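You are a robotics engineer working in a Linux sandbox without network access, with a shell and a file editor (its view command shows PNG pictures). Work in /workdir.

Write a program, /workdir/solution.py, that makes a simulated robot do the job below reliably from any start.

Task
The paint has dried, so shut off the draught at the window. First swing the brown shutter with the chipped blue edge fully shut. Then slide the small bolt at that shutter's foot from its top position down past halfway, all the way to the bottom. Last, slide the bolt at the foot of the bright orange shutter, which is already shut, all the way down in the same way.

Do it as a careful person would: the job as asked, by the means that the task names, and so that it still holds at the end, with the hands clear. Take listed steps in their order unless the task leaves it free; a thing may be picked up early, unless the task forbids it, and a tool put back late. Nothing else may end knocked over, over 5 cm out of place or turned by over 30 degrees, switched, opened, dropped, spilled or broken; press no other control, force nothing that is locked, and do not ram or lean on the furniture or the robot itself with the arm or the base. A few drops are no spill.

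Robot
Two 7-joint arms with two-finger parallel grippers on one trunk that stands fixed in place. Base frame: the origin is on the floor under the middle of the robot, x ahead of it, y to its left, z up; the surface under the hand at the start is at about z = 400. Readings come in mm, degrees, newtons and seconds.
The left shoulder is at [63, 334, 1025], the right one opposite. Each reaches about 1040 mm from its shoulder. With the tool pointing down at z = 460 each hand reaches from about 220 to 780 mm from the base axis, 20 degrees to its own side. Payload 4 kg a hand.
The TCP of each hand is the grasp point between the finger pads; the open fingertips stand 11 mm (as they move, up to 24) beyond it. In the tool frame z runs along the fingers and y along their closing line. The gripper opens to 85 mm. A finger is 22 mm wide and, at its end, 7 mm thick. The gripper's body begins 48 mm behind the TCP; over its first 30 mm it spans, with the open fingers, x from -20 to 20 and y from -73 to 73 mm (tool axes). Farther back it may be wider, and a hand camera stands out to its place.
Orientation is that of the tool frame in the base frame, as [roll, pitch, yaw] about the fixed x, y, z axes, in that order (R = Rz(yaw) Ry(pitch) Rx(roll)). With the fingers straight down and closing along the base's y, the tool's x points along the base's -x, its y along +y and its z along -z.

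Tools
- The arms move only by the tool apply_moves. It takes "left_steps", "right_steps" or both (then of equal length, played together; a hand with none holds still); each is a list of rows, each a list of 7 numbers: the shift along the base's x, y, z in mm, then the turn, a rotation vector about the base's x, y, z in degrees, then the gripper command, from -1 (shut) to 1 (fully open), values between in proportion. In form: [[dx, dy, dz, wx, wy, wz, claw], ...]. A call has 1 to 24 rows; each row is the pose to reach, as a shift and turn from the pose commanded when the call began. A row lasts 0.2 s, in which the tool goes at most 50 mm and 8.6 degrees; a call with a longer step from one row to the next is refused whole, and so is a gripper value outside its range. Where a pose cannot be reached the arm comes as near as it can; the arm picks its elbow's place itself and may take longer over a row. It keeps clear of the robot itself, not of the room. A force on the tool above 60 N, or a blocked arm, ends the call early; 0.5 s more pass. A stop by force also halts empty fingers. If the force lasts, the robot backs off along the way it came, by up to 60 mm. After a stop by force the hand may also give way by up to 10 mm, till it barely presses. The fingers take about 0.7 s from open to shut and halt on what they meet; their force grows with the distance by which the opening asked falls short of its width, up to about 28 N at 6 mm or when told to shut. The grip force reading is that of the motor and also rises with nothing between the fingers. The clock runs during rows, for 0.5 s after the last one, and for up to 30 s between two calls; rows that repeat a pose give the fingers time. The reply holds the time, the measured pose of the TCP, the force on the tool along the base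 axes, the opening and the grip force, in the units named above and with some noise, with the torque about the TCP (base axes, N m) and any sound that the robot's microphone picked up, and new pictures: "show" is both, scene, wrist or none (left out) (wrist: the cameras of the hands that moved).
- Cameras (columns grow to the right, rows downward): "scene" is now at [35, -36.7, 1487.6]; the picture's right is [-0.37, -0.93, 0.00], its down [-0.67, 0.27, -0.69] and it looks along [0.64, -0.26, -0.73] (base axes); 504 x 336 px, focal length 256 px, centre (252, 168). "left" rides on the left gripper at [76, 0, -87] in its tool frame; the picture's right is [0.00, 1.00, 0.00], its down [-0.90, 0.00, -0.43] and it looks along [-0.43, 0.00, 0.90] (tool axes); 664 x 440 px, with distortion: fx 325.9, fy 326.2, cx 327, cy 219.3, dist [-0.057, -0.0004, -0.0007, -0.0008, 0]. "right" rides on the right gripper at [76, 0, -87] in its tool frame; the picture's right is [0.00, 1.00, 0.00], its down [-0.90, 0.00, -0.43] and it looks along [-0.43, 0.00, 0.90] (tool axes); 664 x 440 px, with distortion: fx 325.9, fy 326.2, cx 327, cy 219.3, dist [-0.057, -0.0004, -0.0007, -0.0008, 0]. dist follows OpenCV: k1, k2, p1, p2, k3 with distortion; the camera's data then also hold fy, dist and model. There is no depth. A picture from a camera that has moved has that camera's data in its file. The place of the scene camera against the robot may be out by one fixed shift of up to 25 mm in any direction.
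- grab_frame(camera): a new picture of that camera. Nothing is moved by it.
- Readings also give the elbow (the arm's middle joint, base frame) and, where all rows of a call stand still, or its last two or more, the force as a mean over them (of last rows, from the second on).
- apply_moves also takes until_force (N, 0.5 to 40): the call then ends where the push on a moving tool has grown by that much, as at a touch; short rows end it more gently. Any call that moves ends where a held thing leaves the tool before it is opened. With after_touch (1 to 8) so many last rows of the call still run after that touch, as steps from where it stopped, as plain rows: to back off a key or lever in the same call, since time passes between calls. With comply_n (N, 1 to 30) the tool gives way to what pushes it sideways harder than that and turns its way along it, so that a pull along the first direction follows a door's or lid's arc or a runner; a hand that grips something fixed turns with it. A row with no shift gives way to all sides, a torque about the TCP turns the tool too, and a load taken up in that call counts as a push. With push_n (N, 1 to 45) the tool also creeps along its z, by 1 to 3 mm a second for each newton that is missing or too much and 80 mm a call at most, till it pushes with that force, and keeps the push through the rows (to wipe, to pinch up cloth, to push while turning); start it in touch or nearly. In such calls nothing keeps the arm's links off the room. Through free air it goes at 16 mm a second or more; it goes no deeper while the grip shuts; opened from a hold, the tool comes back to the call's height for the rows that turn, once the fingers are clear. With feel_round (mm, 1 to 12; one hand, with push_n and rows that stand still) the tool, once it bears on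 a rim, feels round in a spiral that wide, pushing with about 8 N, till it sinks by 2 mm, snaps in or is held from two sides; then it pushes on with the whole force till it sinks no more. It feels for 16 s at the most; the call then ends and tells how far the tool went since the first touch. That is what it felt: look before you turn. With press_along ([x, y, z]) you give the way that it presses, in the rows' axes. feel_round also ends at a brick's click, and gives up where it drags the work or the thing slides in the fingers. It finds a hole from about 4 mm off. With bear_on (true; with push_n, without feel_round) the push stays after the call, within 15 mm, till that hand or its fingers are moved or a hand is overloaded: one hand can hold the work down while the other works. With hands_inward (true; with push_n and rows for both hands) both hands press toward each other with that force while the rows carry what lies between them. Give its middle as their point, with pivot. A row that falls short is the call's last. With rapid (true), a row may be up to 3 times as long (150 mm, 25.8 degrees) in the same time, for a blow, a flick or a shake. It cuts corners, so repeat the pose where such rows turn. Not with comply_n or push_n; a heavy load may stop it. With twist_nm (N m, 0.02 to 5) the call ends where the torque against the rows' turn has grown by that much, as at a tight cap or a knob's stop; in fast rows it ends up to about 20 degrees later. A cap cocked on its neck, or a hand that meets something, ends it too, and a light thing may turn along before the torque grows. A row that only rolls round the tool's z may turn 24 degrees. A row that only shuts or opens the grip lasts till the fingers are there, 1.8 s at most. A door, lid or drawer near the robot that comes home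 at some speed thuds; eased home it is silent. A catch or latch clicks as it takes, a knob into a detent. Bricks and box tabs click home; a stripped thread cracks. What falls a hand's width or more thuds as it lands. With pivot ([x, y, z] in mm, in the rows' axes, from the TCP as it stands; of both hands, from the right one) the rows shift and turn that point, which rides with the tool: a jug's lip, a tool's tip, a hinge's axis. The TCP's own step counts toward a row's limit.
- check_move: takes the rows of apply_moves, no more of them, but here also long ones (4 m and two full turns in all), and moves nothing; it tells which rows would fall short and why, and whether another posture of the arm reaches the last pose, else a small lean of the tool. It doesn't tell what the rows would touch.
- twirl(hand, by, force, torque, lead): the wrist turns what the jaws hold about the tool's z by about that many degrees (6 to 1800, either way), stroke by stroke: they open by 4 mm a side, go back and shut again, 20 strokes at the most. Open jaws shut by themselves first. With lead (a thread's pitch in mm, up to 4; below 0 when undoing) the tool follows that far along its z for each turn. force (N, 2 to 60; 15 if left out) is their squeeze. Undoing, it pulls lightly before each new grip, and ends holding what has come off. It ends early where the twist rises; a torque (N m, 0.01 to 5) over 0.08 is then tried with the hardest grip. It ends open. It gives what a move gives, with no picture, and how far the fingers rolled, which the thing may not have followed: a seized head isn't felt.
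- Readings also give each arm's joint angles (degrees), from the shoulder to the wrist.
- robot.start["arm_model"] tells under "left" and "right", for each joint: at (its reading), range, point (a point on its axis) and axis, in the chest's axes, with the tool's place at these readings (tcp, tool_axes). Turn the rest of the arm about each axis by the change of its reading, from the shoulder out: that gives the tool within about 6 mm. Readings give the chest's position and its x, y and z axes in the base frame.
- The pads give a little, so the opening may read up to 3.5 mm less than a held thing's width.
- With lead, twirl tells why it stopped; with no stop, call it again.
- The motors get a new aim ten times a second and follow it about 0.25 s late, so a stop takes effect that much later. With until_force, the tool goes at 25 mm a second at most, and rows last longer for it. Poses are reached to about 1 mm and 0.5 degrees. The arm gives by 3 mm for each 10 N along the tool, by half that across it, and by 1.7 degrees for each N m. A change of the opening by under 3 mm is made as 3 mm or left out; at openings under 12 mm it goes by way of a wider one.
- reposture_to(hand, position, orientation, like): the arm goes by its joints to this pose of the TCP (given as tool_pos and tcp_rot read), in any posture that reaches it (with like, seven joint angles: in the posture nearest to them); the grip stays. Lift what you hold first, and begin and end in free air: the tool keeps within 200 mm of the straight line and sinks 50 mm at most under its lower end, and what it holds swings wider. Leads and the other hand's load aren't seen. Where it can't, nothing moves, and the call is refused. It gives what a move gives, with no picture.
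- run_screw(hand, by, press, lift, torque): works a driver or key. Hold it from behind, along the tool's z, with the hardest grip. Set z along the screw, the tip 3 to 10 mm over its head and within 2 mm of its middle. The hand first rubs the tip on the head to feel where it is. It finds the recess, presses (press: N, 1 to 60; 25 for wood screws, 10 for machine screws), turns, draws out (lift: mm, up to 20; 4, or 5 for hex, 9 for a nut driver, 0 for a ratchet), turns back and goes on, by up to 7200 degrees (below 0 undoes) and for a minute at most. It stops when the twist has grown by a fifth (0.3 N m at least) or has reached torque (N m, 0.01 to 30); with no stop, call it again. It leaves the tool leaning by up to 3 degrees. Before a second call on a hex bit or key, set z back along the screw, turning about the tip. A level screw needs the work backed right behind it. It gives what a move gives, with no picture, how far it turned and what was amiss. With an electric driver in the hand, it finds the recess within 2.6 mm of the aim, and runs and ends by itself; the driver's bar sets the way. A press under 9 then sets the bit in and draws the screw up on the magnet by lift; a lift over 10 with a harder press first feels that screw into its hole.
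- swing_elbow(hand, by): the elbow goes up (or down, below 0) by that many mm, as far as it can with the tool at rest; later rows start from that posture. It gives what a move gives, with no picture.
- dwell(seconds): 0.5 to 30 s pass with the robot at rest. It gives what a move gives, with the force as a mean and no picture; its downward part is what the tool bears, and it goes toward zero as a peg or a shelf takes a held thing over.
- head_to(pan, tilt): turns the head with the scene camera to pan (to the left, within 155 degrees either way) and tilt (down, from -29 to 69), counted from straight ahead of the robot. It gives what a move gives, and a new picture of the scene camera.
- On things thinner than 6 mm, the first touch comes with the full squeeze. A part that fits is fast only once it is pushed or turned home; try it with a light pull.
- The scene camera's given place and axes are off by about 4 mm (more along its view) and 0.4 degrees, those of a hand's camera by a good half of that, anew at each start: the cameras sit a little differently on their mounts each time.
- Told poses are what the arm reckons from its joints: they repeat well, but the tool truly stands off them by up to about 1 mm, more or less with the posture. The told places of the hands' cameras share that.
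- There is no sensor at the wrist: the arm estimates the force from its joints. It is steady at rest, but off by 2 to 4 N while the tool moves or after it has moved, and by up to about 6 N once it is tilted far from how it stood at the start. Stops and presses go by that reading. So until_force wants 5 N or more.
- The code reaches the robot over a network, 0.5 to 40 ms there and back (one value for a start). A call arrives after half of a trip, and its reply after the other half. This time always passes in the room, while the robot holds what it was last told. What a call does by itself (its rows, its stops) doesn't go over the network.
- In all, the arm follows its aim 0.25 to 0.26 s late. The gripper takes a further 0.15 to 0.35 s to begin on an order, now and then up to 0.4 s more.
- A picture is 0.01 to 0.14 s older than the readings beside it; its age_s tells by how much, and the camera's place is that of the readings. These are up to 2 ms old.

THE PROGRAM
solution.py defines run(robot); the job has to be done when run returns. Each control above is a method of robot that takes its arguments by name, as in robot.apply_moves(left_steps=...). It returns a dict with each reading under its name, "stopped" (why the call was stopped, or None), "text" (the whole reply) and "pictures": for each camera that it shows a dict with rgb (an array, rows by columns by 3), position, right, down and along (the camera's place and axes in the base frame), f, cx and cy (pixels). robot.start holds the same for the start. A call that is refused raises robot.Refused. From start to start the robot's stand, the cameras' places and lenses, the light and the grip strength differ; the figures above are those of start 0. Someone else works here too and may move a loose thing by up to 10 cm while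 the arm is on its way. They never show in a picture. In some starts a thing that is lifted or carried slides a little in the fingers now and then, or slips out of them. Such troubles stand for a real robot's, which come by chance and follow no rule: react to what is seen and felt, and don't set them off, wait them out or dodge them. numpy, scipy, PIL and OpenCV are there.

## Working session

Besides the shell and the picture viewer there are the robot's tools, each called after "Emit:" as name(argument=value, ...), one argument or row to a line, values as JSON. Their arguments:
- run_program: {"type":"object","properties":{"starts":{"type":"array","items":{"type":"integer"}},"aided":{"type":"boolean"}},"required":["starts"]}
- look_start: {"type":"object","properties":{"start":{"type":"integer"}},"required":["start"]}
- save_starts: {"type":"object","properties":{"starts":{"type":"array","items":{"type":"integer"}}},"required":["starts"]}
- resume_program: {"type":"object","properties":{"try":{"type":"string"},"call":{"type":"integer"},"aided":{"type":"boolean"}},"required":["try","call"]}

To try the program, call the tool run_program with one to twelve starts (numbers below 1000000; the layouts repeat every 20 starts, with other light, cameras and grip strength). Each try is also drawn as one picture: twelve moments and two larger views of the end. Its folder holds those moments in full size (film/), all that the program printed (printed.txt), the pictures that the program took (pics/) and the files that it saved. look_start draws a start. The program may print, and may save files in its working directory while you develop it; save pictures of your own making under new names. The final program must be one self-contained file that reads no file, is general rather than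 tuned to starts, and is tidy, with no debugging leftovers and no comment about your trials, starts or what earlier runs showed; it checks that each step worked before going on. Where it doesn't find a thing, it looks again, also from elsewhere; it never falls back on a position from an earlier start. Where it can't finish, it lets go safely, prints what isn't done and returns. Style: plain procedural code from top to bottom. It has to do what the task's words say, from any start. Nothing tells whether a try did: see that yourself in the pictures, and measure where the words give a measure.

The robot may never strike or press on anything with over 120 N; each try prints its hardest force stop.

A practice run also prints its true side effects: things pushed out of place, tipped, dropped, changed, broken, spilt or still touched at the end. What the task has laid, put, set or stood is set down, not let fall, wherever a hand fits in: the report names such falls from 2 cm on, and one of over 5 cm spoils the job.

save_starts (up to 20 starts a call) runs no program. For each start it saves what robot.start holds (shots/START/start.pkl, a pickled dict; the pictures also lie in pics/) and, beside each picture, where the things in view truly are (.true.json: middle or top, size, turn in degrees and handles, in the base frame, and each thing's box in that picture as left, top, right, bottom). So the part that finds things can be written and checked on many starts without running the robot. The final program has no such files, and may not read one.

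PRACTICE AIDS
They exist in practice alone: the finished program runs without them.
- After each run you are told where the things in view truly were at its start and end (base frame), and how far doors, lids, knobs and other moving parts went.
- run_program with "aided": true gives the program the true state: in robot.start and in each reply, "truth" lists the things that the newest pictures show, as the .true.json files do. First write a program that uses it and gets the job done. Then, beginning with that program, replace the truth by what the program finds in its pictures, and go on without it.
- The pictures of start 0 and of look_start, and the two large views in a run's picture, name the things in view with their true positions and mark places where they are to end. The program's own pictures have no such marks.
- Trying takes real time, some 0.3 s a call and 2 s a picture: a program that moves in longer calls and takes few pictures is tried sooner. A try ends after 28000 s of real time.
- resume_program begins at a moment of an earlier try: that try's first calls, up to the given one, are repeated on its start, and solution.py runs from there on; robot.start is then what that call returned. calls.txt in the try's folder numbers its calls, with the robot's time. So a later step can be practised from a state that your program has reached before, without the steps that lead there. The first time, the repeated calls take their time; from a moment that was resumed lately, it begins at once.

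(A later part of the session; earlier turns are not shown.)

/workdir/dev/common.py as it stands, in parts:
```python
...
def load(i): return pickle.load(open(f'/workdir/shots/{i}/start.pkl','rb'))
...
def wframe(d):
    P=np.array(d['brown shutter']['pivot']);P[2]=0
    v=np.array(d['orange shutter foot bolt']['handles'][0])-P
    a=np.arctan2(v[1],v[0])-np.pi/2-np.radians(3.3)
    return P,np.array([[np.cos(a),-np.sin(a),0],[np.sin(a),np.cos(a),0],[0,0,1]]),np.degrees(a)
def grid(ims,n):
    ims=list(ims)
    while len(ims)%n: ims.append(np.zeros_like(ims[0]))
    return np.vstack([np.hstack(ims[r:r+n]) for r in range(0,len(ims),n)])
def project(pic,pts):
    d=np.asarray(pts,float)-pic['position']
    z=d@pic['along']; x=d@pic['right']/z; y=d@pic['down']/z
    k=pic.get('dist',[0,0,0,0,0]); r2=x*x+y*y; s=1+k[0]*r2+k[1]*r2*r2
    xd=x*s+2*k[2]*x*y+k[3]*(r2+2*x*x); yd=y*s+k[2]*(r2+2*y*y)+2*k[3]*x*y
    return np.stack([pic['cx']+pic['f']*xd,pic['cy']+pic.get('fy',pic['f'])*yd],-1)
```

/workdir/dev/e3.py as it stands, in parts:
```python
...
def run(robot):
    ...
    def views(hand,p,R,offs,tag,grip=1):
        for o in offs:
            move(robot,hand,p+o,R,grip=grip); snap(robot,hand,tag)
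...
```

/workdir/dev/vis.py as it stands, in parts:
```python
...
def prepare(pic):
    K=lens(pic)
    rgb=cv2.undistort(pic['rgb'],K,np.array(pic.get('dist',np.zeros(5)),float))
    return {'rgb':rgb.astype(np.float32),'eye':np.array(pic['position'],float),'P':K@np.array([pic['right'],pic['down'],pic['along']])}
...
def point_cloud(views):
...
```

View /workdir/m0.png

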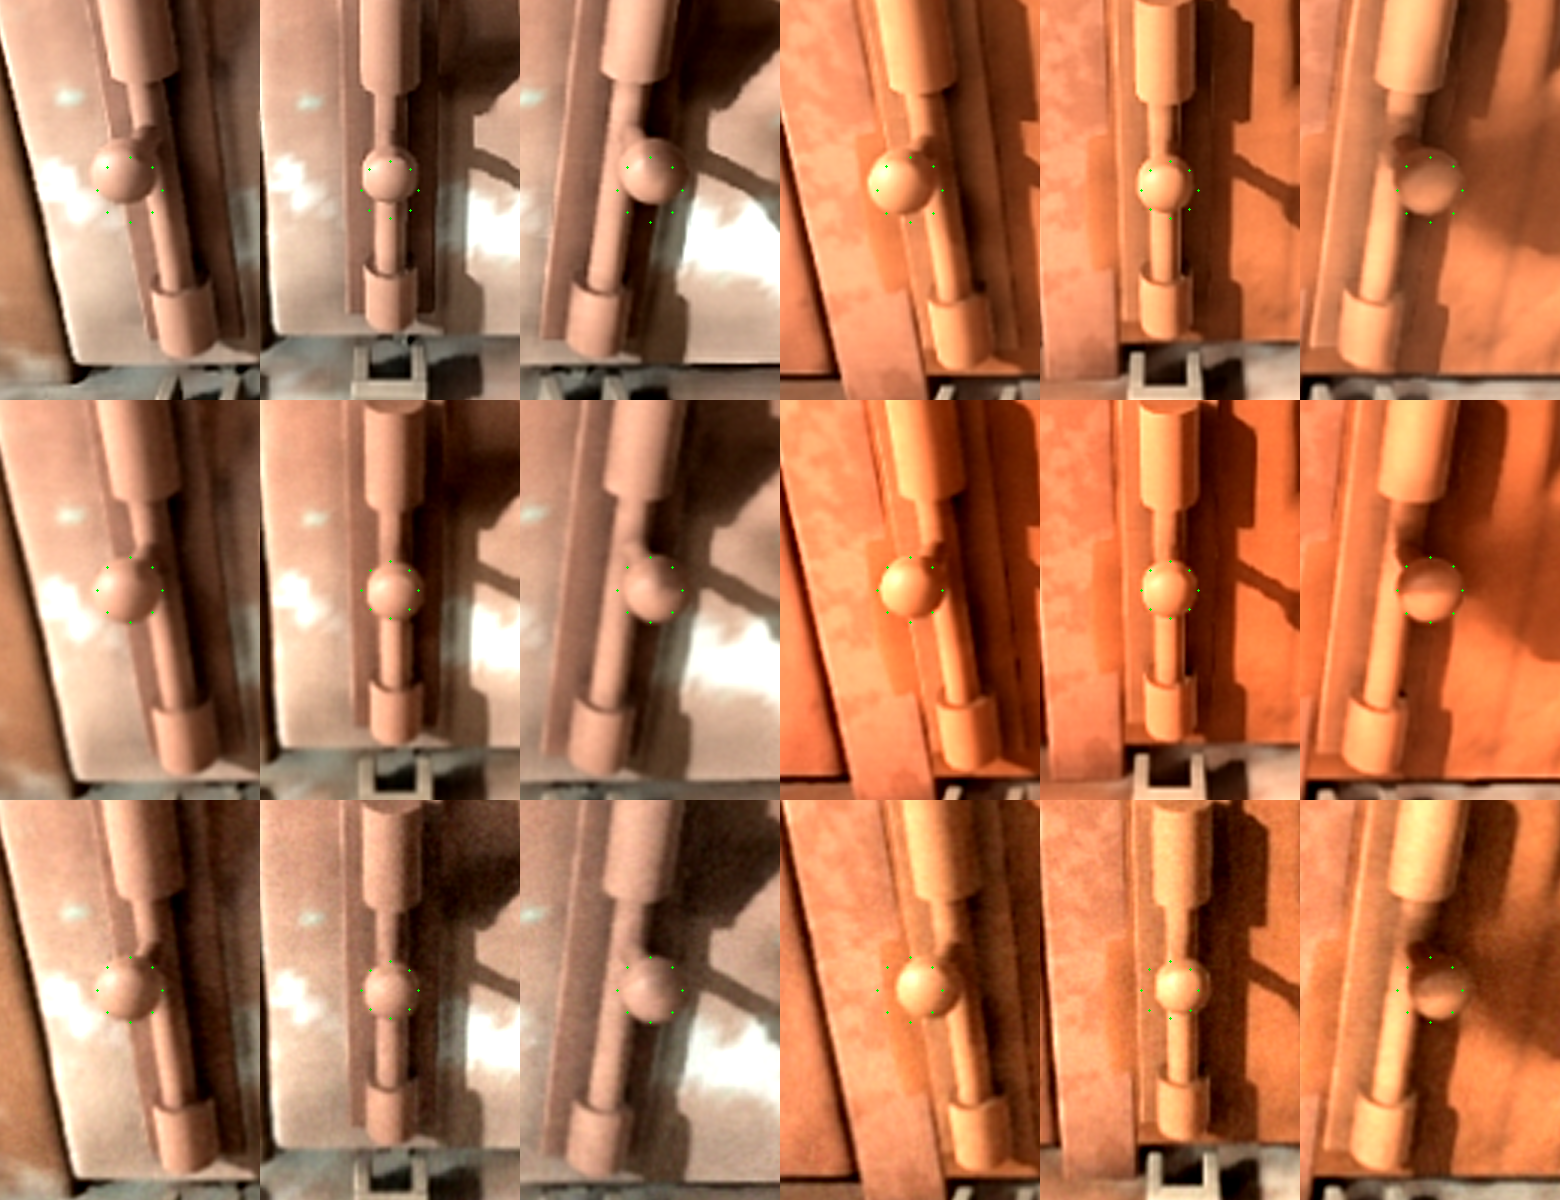

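```bash
cd /workdir/dev; cat >> vis.py <<'EOF'

from scipy import ndimage
def yaw_axes(deg):
    c,s=np.cos(np.radians(deg)),np.sin(np.radians(deg))
    return np.array([[c,s,0],[-s,c,0],[0,0,1.]])
def densest(values,width):
    v=np.sort(values); n=np.searchsorted(v,v+width)-np.arange(len(v)); k=n.argmax()
    return np.median(v[k:k+n[k]]),n[k]
def read_window(views,heading):
    X,sure=point_cloud(views)
    col=np.log(cv2.GaussianBlur(views[0]['rgb'],(0,0),1)+4)[sure]; X=X[sure]
    sill,n=densest(X[:,2],10)
    up=X[:,2]>sill+35
    X,col=X[up],col[up]
    yaws=heading+np.arange(-70,70.1,1)
    yaw=max(yaws,key=lambda a:densest(X[::10]@yaw_axes(a)[0],16)[1])
    Q=X@yaw_axes(yaw).T
    d,nw=densest(Q[:,0],16); on=np.abs(Q[:,0]-d)<14
    yaw-=np.degrees(np.arctan(np.polyfit(Q[on,1],Q[on,0],1)[0]))
    A=yaw_axes(yaw); Q=X@A.T; d=np.median(Q[on,0]); Q-=[d,0,sill]
    on=(np.abs(Q[:,0])<14)&(col[:,0]>np.log(80))
    cell=np.floor(Q[on,1]/10).astype(int); cells=np.arange(cell.min(),cell.max()+1)
    tone=np.array([np.median((col[on,1]-col[on,2])[cell==c]) if (cell==c).sum()>=15 else 0 for c in cells])
    tone=ndimage.median_filter(tone,5)
    top=np.sort(tone)[-10]
    lab,_=ndimage.label(tone>top-0.06); run=cells[lab==np.bincount(lab)[1:].argmax()+1]
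    span=np.array([run[0],run[-1]+1])*10.
    blue=(col[:,2]>col[:,0])&(col[:,1]>col[:,0])&(col[:,2]>np.log(80))&(Q[:,0]<15)
    B=Q[blue]; y,nb=densest(B[:,1],20); B=B[np.abs(B[:,1]-y)<15]; edge=np.median(B,0)
    return dict(A=A,o=A.T@[d,0,sill],yaw=yaw,sill=sill,n=n,nw=nw,span=span,top=top,tone=tone,edge=edge,nb=nb,eh=np.ptp(np.percentile(B[:,2],[5,95])),Q=Q)

RADII=np.arange(7,19.)
def roundness(view):
    g=cv2.GaussianBlur(np.log(view['rgb'].mean(2)+10),(0,0),1.0)
    gx,gy=cv2.Sobel(g,cv2.CV_32F,1,0,scale=1/8),cv2.Sobel(g,cv2.CV_32F,0,1,scale=1/8)
    n=gx*gx+gy*gy+EPS**2
    c,s=(gx*gx-gy*gy)/n,2*gx*gy/n
    y,x=np.mgrid[-22:23,-22:23]; t=2*np.arctan2(y,x); out=[]
    for r in RADII:
        ring=np.exp(-0.5*((np.hypot(x,y)-r)/0.6)**2); ring/=ring.sum()
        out.append(cv2.filter2D(c,-1,ring*np.cos(t))+cv2.filter2D(s,-1,ring*np.sin(t)))
    return np.array(out)
EPS=0.01;RAD=7.0
def ball_scores(views,maps,pts):
    sc=[]
    for v,m in zip(views,maps):
        q=(pts-v['eye'])@v['P'].T
        r=np.linalg.norm(np.cross(v['P'][0],v['P'][2]))*RAD/q[:,2]
        sc.append(ndimage.map_coordinates(m,[r-RADII[0],q[:,1]/q[:,2],q[:,0]/q[:,2]],order=1))
    return np.array(sc)
def lattice(c,half,step):
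    return c+np.stack(np.meshgrid(*[np.arange(-h,h+1e-6,step) for h in half]),-1).reshape(-1,3)
EOF
cat > t6.py <<'EOF'
from common import *
import vis,glob,sys
from vis import *
for f in sorted(glob.glob('../runs/008_start*/pics.pkl')):
    PI,T=pickle.load(open(f,'rb'))
    P,R,a=wframe(T)
    for tag in('first','second'):
        V=[prepare(p) for p in PI if p['tag']==tag]
        w=read_window(V,a+10)
        toW=lambda q:(w['o']+np.array(q)@w['A']-P)@R
        print(f[8:-9],tag,'dyaw %.1f sill %.0f n %d %d'%(w['yaw']-a,w['sill'],w['n'],w['nw']),'span',toW([0,w['span'][0],0])[:2],toW([0,w['span'][1],0])[:2],'top %.2f'%w['top'],'edge',toW(w['edge']),w['nb'],'%.0f'%w['eh'])
    if f.endswith(('24/pics.pkl','t5/pics.pkl')): print((w['tone']*100).astype(int))
EOF
cat > t7.py <<'EOF'
from common import *
import vis,glob,sys
from vis import *
np.set_printoptions(precision=2)
for eps,rad in [(0.01,7.0),(0.005,7.0),(0.02,7.0),(0.01,6.6)]:
  vis.EPS=eps;vis.RAD=rad; S=[]
  for f in sorted(glob.glob('../runs/008_start*/pics.pkl')):
    PI,T=pickle.load(open(f,'rb'))
    P,R,a=wframe(T)
    if a>30: continue
    for tag,y in(('brown',356),('orange',774)):
        V=[prepare(p) for p in PI if p['tag']==tag]; M=[roundness(v) for v in V]
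        G=lattice(np.array([-42,y,810]),(20,80,50),1.5); s=ball_scores(V,M,G@R.T+P); m=s.mean(0)
        b=G[m.argmax()]; far=np.linalg.norm((G-b)[:,1:],axis=1)>10
        G2=lattice(b,(3,2,2),.25); s2=ball_scores(V,M,G2@R.T+P); k=s2.mean(0).argmax()
        S.append([s2[:,k].mean(),m[far].max(),*(G2[k]-[-45,y,812])])
        if eps==0.01 and rad==7: print(f[8:-9],tag,G2[k]-[-45,y,812],s2[:,k],'%.2f next %.2f'%(s2[:,k].mean(),m[far].max()),G[far][m[far].argmax()]-[-45,y,812])
  S=np.array(S); print(eps,rad,'min',S.min(0),'max',S.max(0),'mean',S.mean(0),'sd',S.std(0))
EOF
python3 t6.py; python3 t7.py
```

```text
008_start1 first dyaw 0.1 sill 728 n 29830 59833 span [-10.6 470.7] [-10.9 790.7] top 0.42 edge [-92.4 379.2 942.9] 364 52
008_start1 second dyaw 0.2 sill 721 n 69514 73837 span [ -8.3 463. ] [ -9.5 793. ] top 0.41 edge [-91.4 378.8 964.6] 927 82
008_start1009 first dyaw 0.2 sill 722 n 54634 42810 span [ -9.8 463. ] [-11.1 793. ] top 0.42 edge [-92.4 373.4 991.5] 1393 134
008_start1009 second dyaw -0.0 sill 716 n 52183 37070 span [ -1.2 489.4] [ -1.1 789.4] top 0.41 edge [-79.9 370.4 948.6] 758 73
008_start1016 first dyaw 0.2 sill 722 n 53033 56989 span [-14.7 495.2] [-15.6 795.2] top 0.40 edge [-74.6 254.1 831.3] 44 12
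008_start1016 second dyaw 0.3 sill 721 n 66063 72128 span [-12.1 487.6] [-13.9 797.6] top 0.40 edge [-95.1 379.5 947. ] 737 67
008_start17 first dyaw 1.0 sill 710 n 23267 27596 span [ -5.2 486.1] [-10.3 786.1] top 0.41 edge [ -88.7  375.  1047.3] 3286 193
008_start17 second dyaw -0.1 sill 716 n 34845 15677 span [ -5.9 500.3] [ -5.3 790.3] top 0.40 edge [-98.3 378.2 952.1] 272 65
008_start2 first dyaw 0.1 sill 719 n 59276 53196 span [  0.6 484.3] [  0.  794.3] top 0.39 edge [-74.5 374.1 942.6] 553 70
008_start2 second dyaw 0.1 sill 722 n 65526 65074 span [ -4.  494.1] [ -4.5 794.1] top 0.39 edge [-87.3 378.7 968.8] 1279 113
008_start21 first dyaw 0.2 sill 718 n 44786 38786 span [ -6.  482.9] [ -7.2 792.9] top 0.42 edge [-80.3 373.3 934.9] 418 59
008_start21 second dyaw 0.9 sill 725 n 52772 45283 span [-15.4 492. ] [-20. 792.] top 0.41 edge [-96.7 381.  942.9] 570 56
008_start24 first dyaw 0.4 sill 718 n 45216 46584 span [ -3.  436.3] [ -5.1 786.3] top 0.45 edge [-83.8 374.9 969.5] 546 114
008_start24 second dyaw -0.0 sill 720 n 68549 64896 span [ -4.4 490.9] [ -4.4 790.9] top 0.45 edge [-83.4 373.2 958.5] 671 72
[ 0  0  0  0  0  0  0  0 17 18 29 29 29 29 29 32 32 33 38 38 42 43 45 45 45 45 45 45 45 45 45 45 45 45 44 44 44 44 44 43 43 43 43 43 43 43 43 42 41 41 34 33 32 32 33 33 32 33 33 32 32 33 32 32 32 32
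 32 32 32 32 32 32 32 32 32 32 32 31 32 32 32 32 33 33 33 33 33 33 33 38 38]
008_start37 first dyaw 0.0 sill 723 n 46781 68632 span [ -4.6 482. ] [ -4.6 792. ] top 0.39 edge [-79.  375.7 960.4] 846 84
008_start37 second dyaw 0.2 sill 720 n 64000 57272 span [ -6.  504.9] [ -6.9 784.9] top 0.39 edge [-99.1 378.4 956.3] 649 82
008_start4 first dyaw -0.8 sill 714 n 37871 31722 span [  6.1 429. ] [ 11.2 799. ] top 0.41 edge [-47.1 238.3 824.2] 38 12
008_start4 second dyaw 0.0 sill 717 n 49074 31642 span [  2.9 471.5] [  2.7 791.5] top 0.40 edge [-72.9 368.8 963.4] 987 92
008_start42 first dyaw 0.2 sill 719 n 55761 58155 span [ -8.6 464.9] [ -9.5 784.9] top 0.41 edge [-92.7 375.5 969.9] 773 111
008_start42 second dyaw -0.2 sill 720 n 64005 56925 span [ -5.6 480.1] [ -4.6 790.1] top 0.41 edge [-88.  373.6 960.3] 1015 91
008_start5 first dyaw -0.0 sill 721 n 45950 34577 span [ -8.9 481.4] [ -8.9 791.4] top 0.43 edge [-83.9 376.9 935.9] 220 39
008_start5 second dyaw 0.1 sill 717 n 45170 35547 span [ -7.9 482.6] [ -8.3 792.6] top 0.42 edge [-89.  378.5 963.9] 889 84
[ 0  0  0  0  0  0  0  0  0  0  0  0  0  0  0  0  0  0  0  0  0  0  0  0  0  0  0 15 15 26 26 27 27 27 26 27 27 31 36 39 41 42 42 42 42 42 42 42 42 43 43 42 42 42 42 41 41 41 41 41 41 41 41 41 41 41
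 40 40 39 31 31 30 30 30 30 30 30 30 30 30 30 30 30 30 30 30 30 30 30 30 30 30 29 29 29 29 29 31 31 31 31 31 31 32 32 32 32 32 32]
008_start57 first dyaw 0.3 sill 718 n 56712 66803 span [ -5.6 456.1] [ -7.2 786.1] top 0.43 edge [-84.8 378.9 971.3] 730 120
008_start57 second dyaw 1.1 sill 722 n 47399 55602 span [ -6.7 507.8] [-12.  787.7] top 0.43 edge [-97.8 379.2 957.2] 590 79
008_start1 brown [ 10.     5.25 -43.5 ] [0.28 0.48 0.48] 0.41 next 0.38 [-0.5  1.   5. ]
008_start1 orange [-1.   1.5  2.5] [0.49 0.55 0.64] 0.56 next 0.44 [ 17.5   4.  -52. ]
008_start1009 brown [  7.5   5.  -46.5] [0.36 0.54 0.46] 0.45 next 0.43 [-3.5 -0.5  2. ]
008_start1009 orange [ 2.75 -2.75 -0.75] [0.49 0.51 0.48] 0.49 next 0.43 [ 16.   1. -52.]
008_start1016 brown [ 13.75   3.5  -53.  ] [0.43 0.52 0.46] 0.47 next 0.42 [ 5.5 -0.5 -5.5]
008_start1016 orange [-4.75  2.5   0.25] [0.48 0.55 0.51] 0.51 next 0.44 [ 22.  -24.5 -43. ]
008_start2 brown [-0.25  0.    1.75] [0.34 0.53 0.45] 0.44 next 0.38 [-15.5 -14.  -46. ]
008_start2 orange [2.25 2.5  2.25] [0.48 0.56 0.68] 0.57 next 0.46 [ 17.5   5.5 -50.5]
008_start21 brown [ 14.75   3.5  -53.5 ] [0.4  0.52 0.44] 0.45 next 0.43 [ 22.  25. -19.]
008_start21 orange [-3.    1.   -0.25] [0.47 0.54 0.64] 0.55 next 0.47 [ 10.   4. -52.]
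008_start24 brown [  8.25   4.25 -47.  ] [0.33 0.51 0.48] 0.44 next 0.43 [-3.5 -0.5  2. ]
008_start24 orange [ 1.75  0.5  -0.5 ] [0.4  0.59 0.58] 0.52 next 0.46 [ 14.5   2.5 -52. ]
008_start4 brown [ 25.    31.   -20.75] [0.35 0.52 0.56] 0.48 next 0.42 [ 22.  -24.5 -23.5]
008_start4 orange [3.5  0.   2.25] [0.43 0.53 0.6 ] 0.52 next 0.43 [ 19.    2.5 -50.5]
008_start42 brown [ 19.     4.75 -51.5 ] [0.42 0.41 0.5 ] 0.44 next 0.41 [-14.  -15.5 -49. ]
008_start42 orange [ 3.5  -1.25 -0.25] [0.44 0.54 0.65] 0.55 next 0.43 [ 16.    2.5 -52. ]
008_start5 brown [ 12.75   1.5  -50.75] [0.25 0.51 0.49] 0.42 next 0.40 [-0.5 -3.5 -1. ]
008_start5 orange [2.5  1.5  0.75] [0.43 0.54 0.61] 0.53 next 0.45 [ 17.5   4.  -52. ]
0.01 7.0 min [  0.41   0.38  -4.75  -2.75 -53.5 ] max [ 0.57  0.47 25.   31.    2.5 ] mean [  0.49   0.43   6.57   3.57 -19.92] sd [ 0.05  0.02  7.75  6.99 24.12]
0.005 7.0 min [  0.44   0.39  -3.   -25.75 -53.5 ] max [ 0.61  0.51 25.   30.75  2.5 ] mean [  0.51   0.45   8.1    2.03 -22.11] sd [ 0.05  0.03  8.12  9.66 23.95]
0.02 7.0 min [  0.37   0.35 -14.75 -25.25 -50.5 ] max [ 0.55  0.44 25.    4.75  2.5 ] mean [ 0.46  0.39  2.17 -1.85 -9.01] sd [ 0.06  0.03  7.95  6.93 18.31]
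0.01 6.6 min [  0.41   0.36  -6.   -25.5  -49.5 ] max [ 0.61  0.44 25.    4.25  5.5 ] mean [ 0.5   0.41  2.14 -0.54 -5.74] sd [ 0.07  0.02  6.85  6.33 16.3 ]
```

```bash
cd /workdir; ls -la . dev runs; cat dev/lib.py; cat dev/common.py
```

```text
.:
total 4816
drwxr-xr-x  7 agent agent    4096 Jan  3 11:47 .
drwxr-xr-x 22 root  root     4096 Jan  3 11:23 ..
drwxr-xr-x  2 agent agent    4096 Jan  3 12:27 dev
-rw-r--r--  1 agent agent 2680573 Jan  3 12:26 m0.png
-rw-r--r--  1 agent agent 2214420 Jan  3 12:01 m1.png
drwxr-xr-x  2 agent agent    4096 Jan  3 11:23 pics
drwxr-xr-x 17 agent agent    4096 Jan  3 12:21 runs
drwxr-xr-x 82 agent agent    4096 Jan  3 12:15 shots
-rw-r--r--  1 agent agent    3980 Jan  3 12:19 solution.py
drwxr-xr-x  3 agent agent    4096 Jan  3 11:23 start0

dev:
total 60
drwxr-xr-x 2 agent agent 4096 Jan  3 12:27 .
drwxr-xr-x 7 agent agent 4096 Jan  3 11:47 ..
-rw-r--r-- 1 agent agent 1223 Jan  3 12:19 common.py
-rw-r--r-- 1 agent agent 1008 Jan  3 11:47 e1.py
-rw-r--r-- 1 agent agent 1830 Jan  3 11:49 e2.py
-rw-r--r-- 1 agent agent 1986 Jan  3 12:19 e3.py
-rw-r--r-- 1 agent agent 1994 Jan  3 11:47 lib.py
-rw-r--r-- 1 agent agent  618 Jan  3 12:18 t1.py
-rw-r--r-- 1 agent agent 1331 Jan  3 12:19 t2.py
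-rw-r--r-- 1 agent agent  362 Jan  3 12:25 t3.py
-rw-r--r-- 1 agent agent  833 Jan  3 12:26 t4.py
-rw-r--r-- 1 agent agent  751 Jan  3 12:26 t5.py
-rw-r--r-- 1 agent agent  650 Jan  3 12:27 t6.py
-rw-r--r-- 1 agent agent 1028 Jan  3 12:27 t7.py
-rw-r--r-- 1 agent agent 4096 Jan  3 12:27 vis.py

runs:
total 68
drwxr-xr-x 17 agent agent 4096 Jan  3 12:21 .
drwxr-xr-x  7 agent agent 4096 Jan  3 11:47 ..
drwxr-xr-x  3 agent agent 4096 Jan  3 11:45 002_start1
drwxr-xr-x  4 agent agent 4096 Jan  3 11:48 003_start0
drwxr-xr-x  4 agent agent 4096 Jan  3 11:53 004_start0
drwxr-xr-x  4 agent agent 4096 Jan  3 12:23 008_start1
drwxr-xr-x  4 agent agent 4096 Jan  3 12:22 008_start1009
drwxr-xr-x  4 agent agent 4096 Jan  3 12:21 008_start1016
drwxr-xr-x  4 agent agent 4096 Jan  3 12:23 008_start17
drwxr-xr-x  4 agent agent 4096 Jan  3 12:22 008_start2
drwxr-xr-x  4 agent agent 4096 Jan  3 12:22 008_start21
drwxr-xr-x  4 agent agent 4096 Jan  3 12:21 008_start24
drwxr-xr-x  4 agent agent 4096 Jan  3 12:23 008_start37
drwxr-xr-x  4 agent agent 4096 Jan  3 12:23 008_start4
drwxr-xr-x  4 agent agent 4096 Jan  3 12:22 008_start42
drwxr-xr-x  4 agent agent 4096 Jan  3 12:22 008_start5
drwxr-xr-x  4 agent agent 4096 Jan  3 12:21 008_start57
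import numpy as np, pickle
from scipy.spatial.transform import Rotation as Rot
np.set_printoptions(precision=1,suppress=True,linewidth=200)
S={}
def note(r):
    S['r']=r
    return r
def pose(hand):
    r=S['r']
    return np.array(r[hand+'_tool_pos'],float), Rot.from_euler('xyz',r[hand+'_tcp_rot'],degrees=True)
def tool(yaw,down,roll=0):
    # fingers point along heading yaw, 'down' degrees below level; camera below for roll=0
    base=Rot.from_matrix(np.diag([-1.,1,-1]))
    return Rot.from_euler('z',yaw,degrees=True)*Rot.from_euler('y',-(90-down),degrees=True)*base*Rot.from_euler('z',roll,degrees=True)
def move(robot,hand,p,R=None,grip=1,step=40,**kw):
    p0,R0=pose(hand)
    R=R0 if R is None else R
    d=np.array(p,float)-p0; w=(R*R0.inv()).as_rotvec(degrees=True)
    n=max(1,int(np.ceil(max(np.linalg.norm(d)/step,np.linalg.norm(w)/8))))
    done=0
    while done<n:
        k=min(24,n-done)
        rows=[[*map(float,d*(i+1)/n),*map(float,w*(i+1)/n),grip] for i in range(k)]
        r=note(robot.apply_moves(**{hand+'_steps':rows},**kw))
        done+=k
        if r['stopped']: break
    q,Q=pose(hand)
    print(hand,'to',np.array(p,float),'at',q,'rot err %.1f'%np.degrees((Q*R.inv()).magnitude()),'F',r[hand+'_ft_force'],'J',r[hand+'_joint angles'],'elb',r[hand+'_elbow'],r['stopped'])
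    return r
PICS=[]
def snap(robot,cam,tag=''):
    r=robot.grab_frame(camera=cam)
    p=r['pictures'][cam]; p['tag']=tag; p['cam']=cam
    PICS.append(p)
    return p
def truth(r):
    t=r['truth']
    if isinstance(t,dict):
        if 'things' in t: t=t['things']
        else: t=[x for v in t.values() for x in (v['things'] if isinstance(v,dict) else v)]
    return {x['name']:x for x in t}
def frame(r):
    T=truth(r)
    P=np.array(T['brown shutter']['pivot']);P[2]=0
    O=np.array(T['orange shutter foot bolt']['handles'][0])
    v=O-P; yaw=np.degrees(np.arctan2(v[1],v[0]))-90-3.3
    Rw=Rot.from_euler('z',yaw,degrees=True)
    return yaw,(lambda x,y,z:P+Rw.apply([x,y,z]))
import pickle,json,os,numpy as np,cv2
np.set_printoptions(precision=1,suppress=True,linewidth=200)
def starts(): return sorted(int(d) for d in os.listdir('/workdir/shots'))
def load(i): return pickle.load(open(f'/workdir/shots/{i}/start.pkl','rb'))
def true(i):
    d={}
    for c in ['scene','left','right']:
        for t in json.load(open(f'/workdir/shots/{i}/pics/000_{c}.true.json'))['things']: d[t['name']]=t
    return d
def wframe(d):
    P=np.array(d['brown shutter']['pivot']);P[2]=0
    v=np.array(d['orange shutter foot bolt']['handles'][0])-P
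    a=np.arctan2(v[1],v[0])-np.pi/2-np.radians(3.3)
    return P,np.array([[np.cos(a),-np.sin(a),0],[np.sin(a),np.cos(a),0],[0,0,1]]),np.degrees(a)
def grid(ims,n):
    ims=list(ims)
    while len(ims)%n: ims.append(np.zeros_like(ims[0]))
    return np.vstack([np.hstack(ims[r:r+n]) for r in range(0,len(ims),n)])
def project(pic,pts):
    d=np.asarray(pts,float)-pic['position']
    z=d@pic['along']; x=d@pic['right']/z; y=d@pic['down']/z
    k=pic.get('dist',[0,0,0,0,0]); r2=x*x+y*y; s=1+k[0]*r2+k[1]*r2*r2
    xd=x*s+2*k[2]*x*y+k[3]*(r2+2*x*x); yd=y*s+k[2]*(r2+2*y*y)+2*k[3]*x*y
    return np.stack([pic['cx']+pic['f']*xd,pic['cy']+pic.get('fy',pic['f'])*yd],-1)
```

```bash
cd /workdir; cat dev/vis.py; cat dev/e3.py; cat dev/t7.py
```

```text
import cv2, numpy as np
def lens(pic):
    K=np.array([[pic['f'],0,pic['cx']],[0,pic.get('fy',pic['f']),pic['cy']],[0,0,1]])
    return K
def prepare(pic):
    K=lens(pic)
    rgb=cv2.undistort(pic['rgb'],K,np.array(pic.get('dist',np.zeros(5)),float))
    return {'rgb':rgb.astype(np.float32),'eye':np.array(pic['position'],float),'P':K@np.array([pic['right'],pic['down'],pic['along']])}
def pixel_rays(view):
    h,w=view['rgb'].shape[:2]
    u,v=np.meshgrid(np.arange(w),np.arange(h))
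    return np.dstack([u,v,np.ones_like(u)])@np.linalg.inv(view['P']).T
def detail(view):
    g=np.log(view['rgb'].mean(2)+10)
    return cv2.GaussianBlur(g,(0,0),0.8)-cv2.GaussianBlur(g,(0,0),4)
def point_cloud(views):
    ref=views[0]; a=detail(ref); size=a.shape[::-1]
    box=lambda x:cv2.blur(x,(11,11))
    aa=box(a*a)
    inv=np.linspace(1/1200,1/250,110)
    others=[(v,detail(v)) for v in views[1:]]
    scores=[]
    for q in inv:
        s=[]
        for v,b in others:
            H=v['P']@np.linalg.inv(ref['P'])+q*np.outer(v['P']@(ref['eye']-v['eye']),[0,0,1])
            w=cv2.warpPerspective(b,H,size,flags=cv2.INTER_LINEAR|cv2.WARP_INVERSE_MAP)
            s.append(box(a*w)/np.sqrt(aa*box(w*w)+1e-10))
        scores.append(np.mean(s,0))
    scores=np.array(scores)
    k=scores.argmax(0).clip(1,len(inv)-2)
    lo,mid,hi=(np.take_along_axis(scores,k[None]+j,0)[0] for j in(-1,0,1))
    sure=(mid>0.8)&(mid>lo)&(mid>hi)
    q=inv[k]+(inv[1]-inv[0])*0.5*(lo-hi)/np.minimum(lo-2*mid+hi,-1e-6)
    return ref['eye']+pixel_rays(ref)/q[...,None],sure

from scipy import ndimage
def yaw_axes(deg):
    c,s=np.cos(np.radians(deg)),np.sin(np.radians(deg))
    return np.array([[c,s,0],[-s,c,0],[0,0,1.]])
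def densest(values,width):
    v=np.sort(values); n=np.searchsorted(v,v+width)-np.arange(len(v)); k=n.argmax()
    return np.median(v[k:k+n[k]]),n[k]
def read_window(views,heading):
    X,sure=point_cloud(views)
    col=np.log(cv2.GaussianBlur(views[0]['rgb'],(0,0),1)+4)[sure]; X=X[sure]
    sill,n=densest(X[:,2],10)
    up=X[:,2]>sill+35
    X,col=X[up],col[up]
    yaws=heading+np.arange(-70,70.1,1)
    yaw=max(yaws,key=lambda a:densest(X[::10]@yaw_axes(a)[0],16)[1])
    Q=X@yaw_axes(yaw).T
    d,nw=densest(Q[:,0],16); on=np.abs(Q[:,0]-d)<14
    yaw-=np.degrees(np.arctan(np.polyfit(Q[on,1],Q[on,0],1)[0]))
    A=yaw_axes(yaw); Q=X@A.T; d=np.median(Q[on,0]); Q-=[d,0,sill]
    on=(np.abs(Q[:,0])<14)&(col[:,0]>np.log(80))
    cell=np.floor(Q[on,1]/10).astype(int); cells=np.arange(cell.min(),cell.max()+1)
    tone=np.array([np.median((col[on,1]-col[on,2])[cell==c]) if (cell==c).sum()>=15 else 0 for c in cells])
    tone=ndimage.median_filter(tone,5)
    top=np.sort(tone)[-10]
    lab,_=ndimage.label(tone>top-0.06); run=cells[lab==np.bincount(lab)[1:].argmax()+1]
    span=np.array([run[0],run[-1]+1])*10.
    blue=(col[:,2]>col[:,0])&(col[:,1]>col[:,0])&(col[:,2]>np.log(80))&(Q[:,0]<15)
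    B=Q[blue]; y,nb=densest(B[:,1],20); B=B[np.abs(B[:,1]-y)<15]; edge=np.median(B,0)
    return dict(A=A,o=A.T@[d,0,sill],yaw=yaw,sill=sill,n=n,nw=nw,span=span,top=top,tone=tone,edge=edge,nb=nb,eh=np.ptp(np.percentile(B[:,2],[5,95])),Q=Q)

RADII=np.arange(7,19.)
def roundness(view):
    g=cv2.GaussianBlur(np.log(view['rgb'].mean(2)+10),(0,0),1.0)
    gx,gy=cv2.Sobel(g,cv2.CV_32F,1,0,scale=1/8),cv2.Sobel(g,cv2.CV_32F,0,1,scale=1/8)
    n=gx*gx+gy*gy+EPS**2
    c,s=(gx*gx-gy*gy)/n,2*gx*gy/n
    y,x=np.mgrid[-22:23,-22:23]; t=2*np.arctan2(y,x); out=[]
    for r in RADII:
        ring=np.exp(-0.5*((np.hypot(x,y)-r)/0.6)**2); ring/=ring.sum()
        out.append(cv2.filter2D(c,-1,ring*np.cos(t))+cv2.filter2D(s,-1,ring*np.sin(t)))
    return np.array(out)
EPS=0.01;RAD=7.0
def ball_scores(views,maps,pts):
    sc=[]
    for v,m in zip(views,maps):
        q=(pts-v['eye'])@v['P'].T
        r=np.linalg.norm(np.cross(v['P'][0],v['P'][2]))*RAD/q[:,2]
        sc.append(ndimage.map_coordinates(m,[r-RADII[0],q[:,1]/q[:,2],q[:,0]/q[:,2]],order=1))
    return np.array(sc)
def lattice(c,half,step):
    return c+np.stack(np.meshgrid(*[np.arange(-h,h+1e-6,step) for h in half]),-1).reshape(-1,3)
import cv2
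def rays(pic):
    h,w=pic['rgb'].shape[:2]
    u,v=np.meshgrid(np.arange(w),np.arange(h))
    x=(u-pic['cx'])/pic['f'];y=(v-pic['cy'])/pic['f']
    return x[...,None]*pic['right']+y[...,None]*pic['down']+pic['along']
def run(robot):
    note(robot.start)
    yaw,W=frame(robot.start)
    Rw=Rot.from_euler('z',yaw,degrees=True)
    best=None
    for hand in('left','right'):
        pic=robot.start['pictures'][hand]
        L=np.log(cv2.GaussianBlur(pic['rgb'].astype('f4'),(0,0),2)+4)
        m=((L[...,1]-L[...,2]>.3)&(L[...,0]-L[...,1]>.35)&(L[...,0]>np.log(100))).astype('u1')
        m=cv2.morphologyEx(m,cv2.MORPH_OPEN,np.ones((25,25)))>0
        if m.any():
            d=rays(pic)[m].mean(0); print(hand,m.sum(),np.degrees(np.arctan2(d[1],d[0])),yaw)
            if best is None or m.sum()>best[0]: best=(m.sum(),hand,np.degrees(np.arctan2(d[1],d[0])))
    _,hand,h=best
    def views(hand,p,R,offs,tag,grip=1):
        for o in offs:
            move(robot,hand,p+o,R,grip=grip); snap(robot,hand,tag)
    p,_=pose(hand); Rh=Rot.from_euler('z',h,degrees=True)
    views(hand,p-[0,0,80],tool(h,58),Rh.apply([[0,0,0],[0,50,0],[0,0,60]]),'first')
    views('left',W(-400,620,1050),tool(yaw,52),Rw.apply([[0,0,0],[0,60,0],[0,0,60]]),'second')
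    hand='left' if W(0,356,0)[1]>0 else 'right'
    R=tool(yaw,55); tipv=R.apply([0,0,24])
    move(robot,hand,W(-380,300,1050),R,grip=-1)
    move(robot,hand,W(-130,280,870)-tipv,R,grip=-1)
    move(robot,hand,W(-30,280,870)-tipv,R,grip=-1,step=5,until_force=8)
    move(robot,hand,W(0,280,870)-tipv,R,grip=-1,step=1.5,until_force=10)
    print(S['r']['text'])
    move(robot,hand,W(-115,300,900),R,grip=-1)
    offs=Rw.apply([[0,-70,0],[-20,0,30],[0,70,0]])
    views(hand,W(-115,356,895),tool(yaw,52),offs,'brown')
    move(robot,hand,W(-380,300,1050),R)
    move(robot,'left',W(-300,700,1000),R)
    views('left',W(-115,774,895),tool(yaw,52),offs,'orange')
    pickle.dump((PICS,truth(robot.start)),open('pics.pkl','wb'))
from common import *
import vis,glob,sys
from vis import *
np.set_printoptions(precision=2)
for eps,rad in [(0.01,7.0),(0.005,7.0),(0.02,7.0),(0.01,6.6)]:
  vis.EPS=eps;vis.RAD=rad; S=[]
  for f in sorted(glob.glob('../runs/008_start*/pics.pkl')):
    PI,T=pickle.load(open(f,'rb'))
    P,R,a=wframe(T)
    if a>30: continue
    for tag,y in(('brown',356),('orange',774)):
        V=[prepare(p) for p in PI if p['tag']==tag]; M=[roundness(v) for v in V]
        G=lattice(np.array([-42,y,810]),(20,80,50),1.5); s=ball_scores(V,M,G@R.T+P); m=s.mean(0)
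        b=G[m.argmax()]; far=np.linalg.norm((G-b)[:,1:],axis=1)>10
        G2=lattice(b,(3,2,2),.25); s2=ball_scores(V,M,G2@R.T+P); k=s2.mean(0).argmax()
        S.append([s2[:,k].mean(),m[far].max(),*(G2[k]-[-45,y,812])])
        if eps==0.01 and rad==7: print(f[8:-9],tag,G2[k]-[-45,y,812],s2[:,k],'%.2f next %.2f'%(s2[:,k].mean(),m[far].max()),G[far][m[far].argmax()]-[-45,y,812])
  S=np.array(S); print(eps,rad,'min',S.min(0),'max',S.max(0),'mean',S.mean(0),'sd',S.std(0))
```

```bash
cd /workdir/dev; cat > t8.py <<'E'
from common import *
import glob
from vis import *
ims=[]
for f in sorted(glob.glob('../runs/008_start*/pics.pkl'))[:6]:
    PI,T=pickle.load(open(f,'rb'))
    P,R,a=wframe(T)
    if a>30: continue
    for tag,y in(('brown',356),('orange',774)):
        for p in [p for p in PI if p['tag']==tag]:
            u,v=project(p,P+R@[-45,y,812]).round().astype(int)
            im=cv2.copyMakeBorder(p['rgb'],100,100,100,100,cv2.BORDER_CONSTANT)[v+100-70:v+100+70,u+100-50:u+100+50]
            ims.append(cv2.resize(im[::-1,::-1],None,fx=2.5,fy=2.5,interpolation=cv2.INTER_CUBIC))
cv2.imwrite('../m0.png',grid(ims,6)[...,::-1])
E
python t8.py
```

```text
(no output)
```

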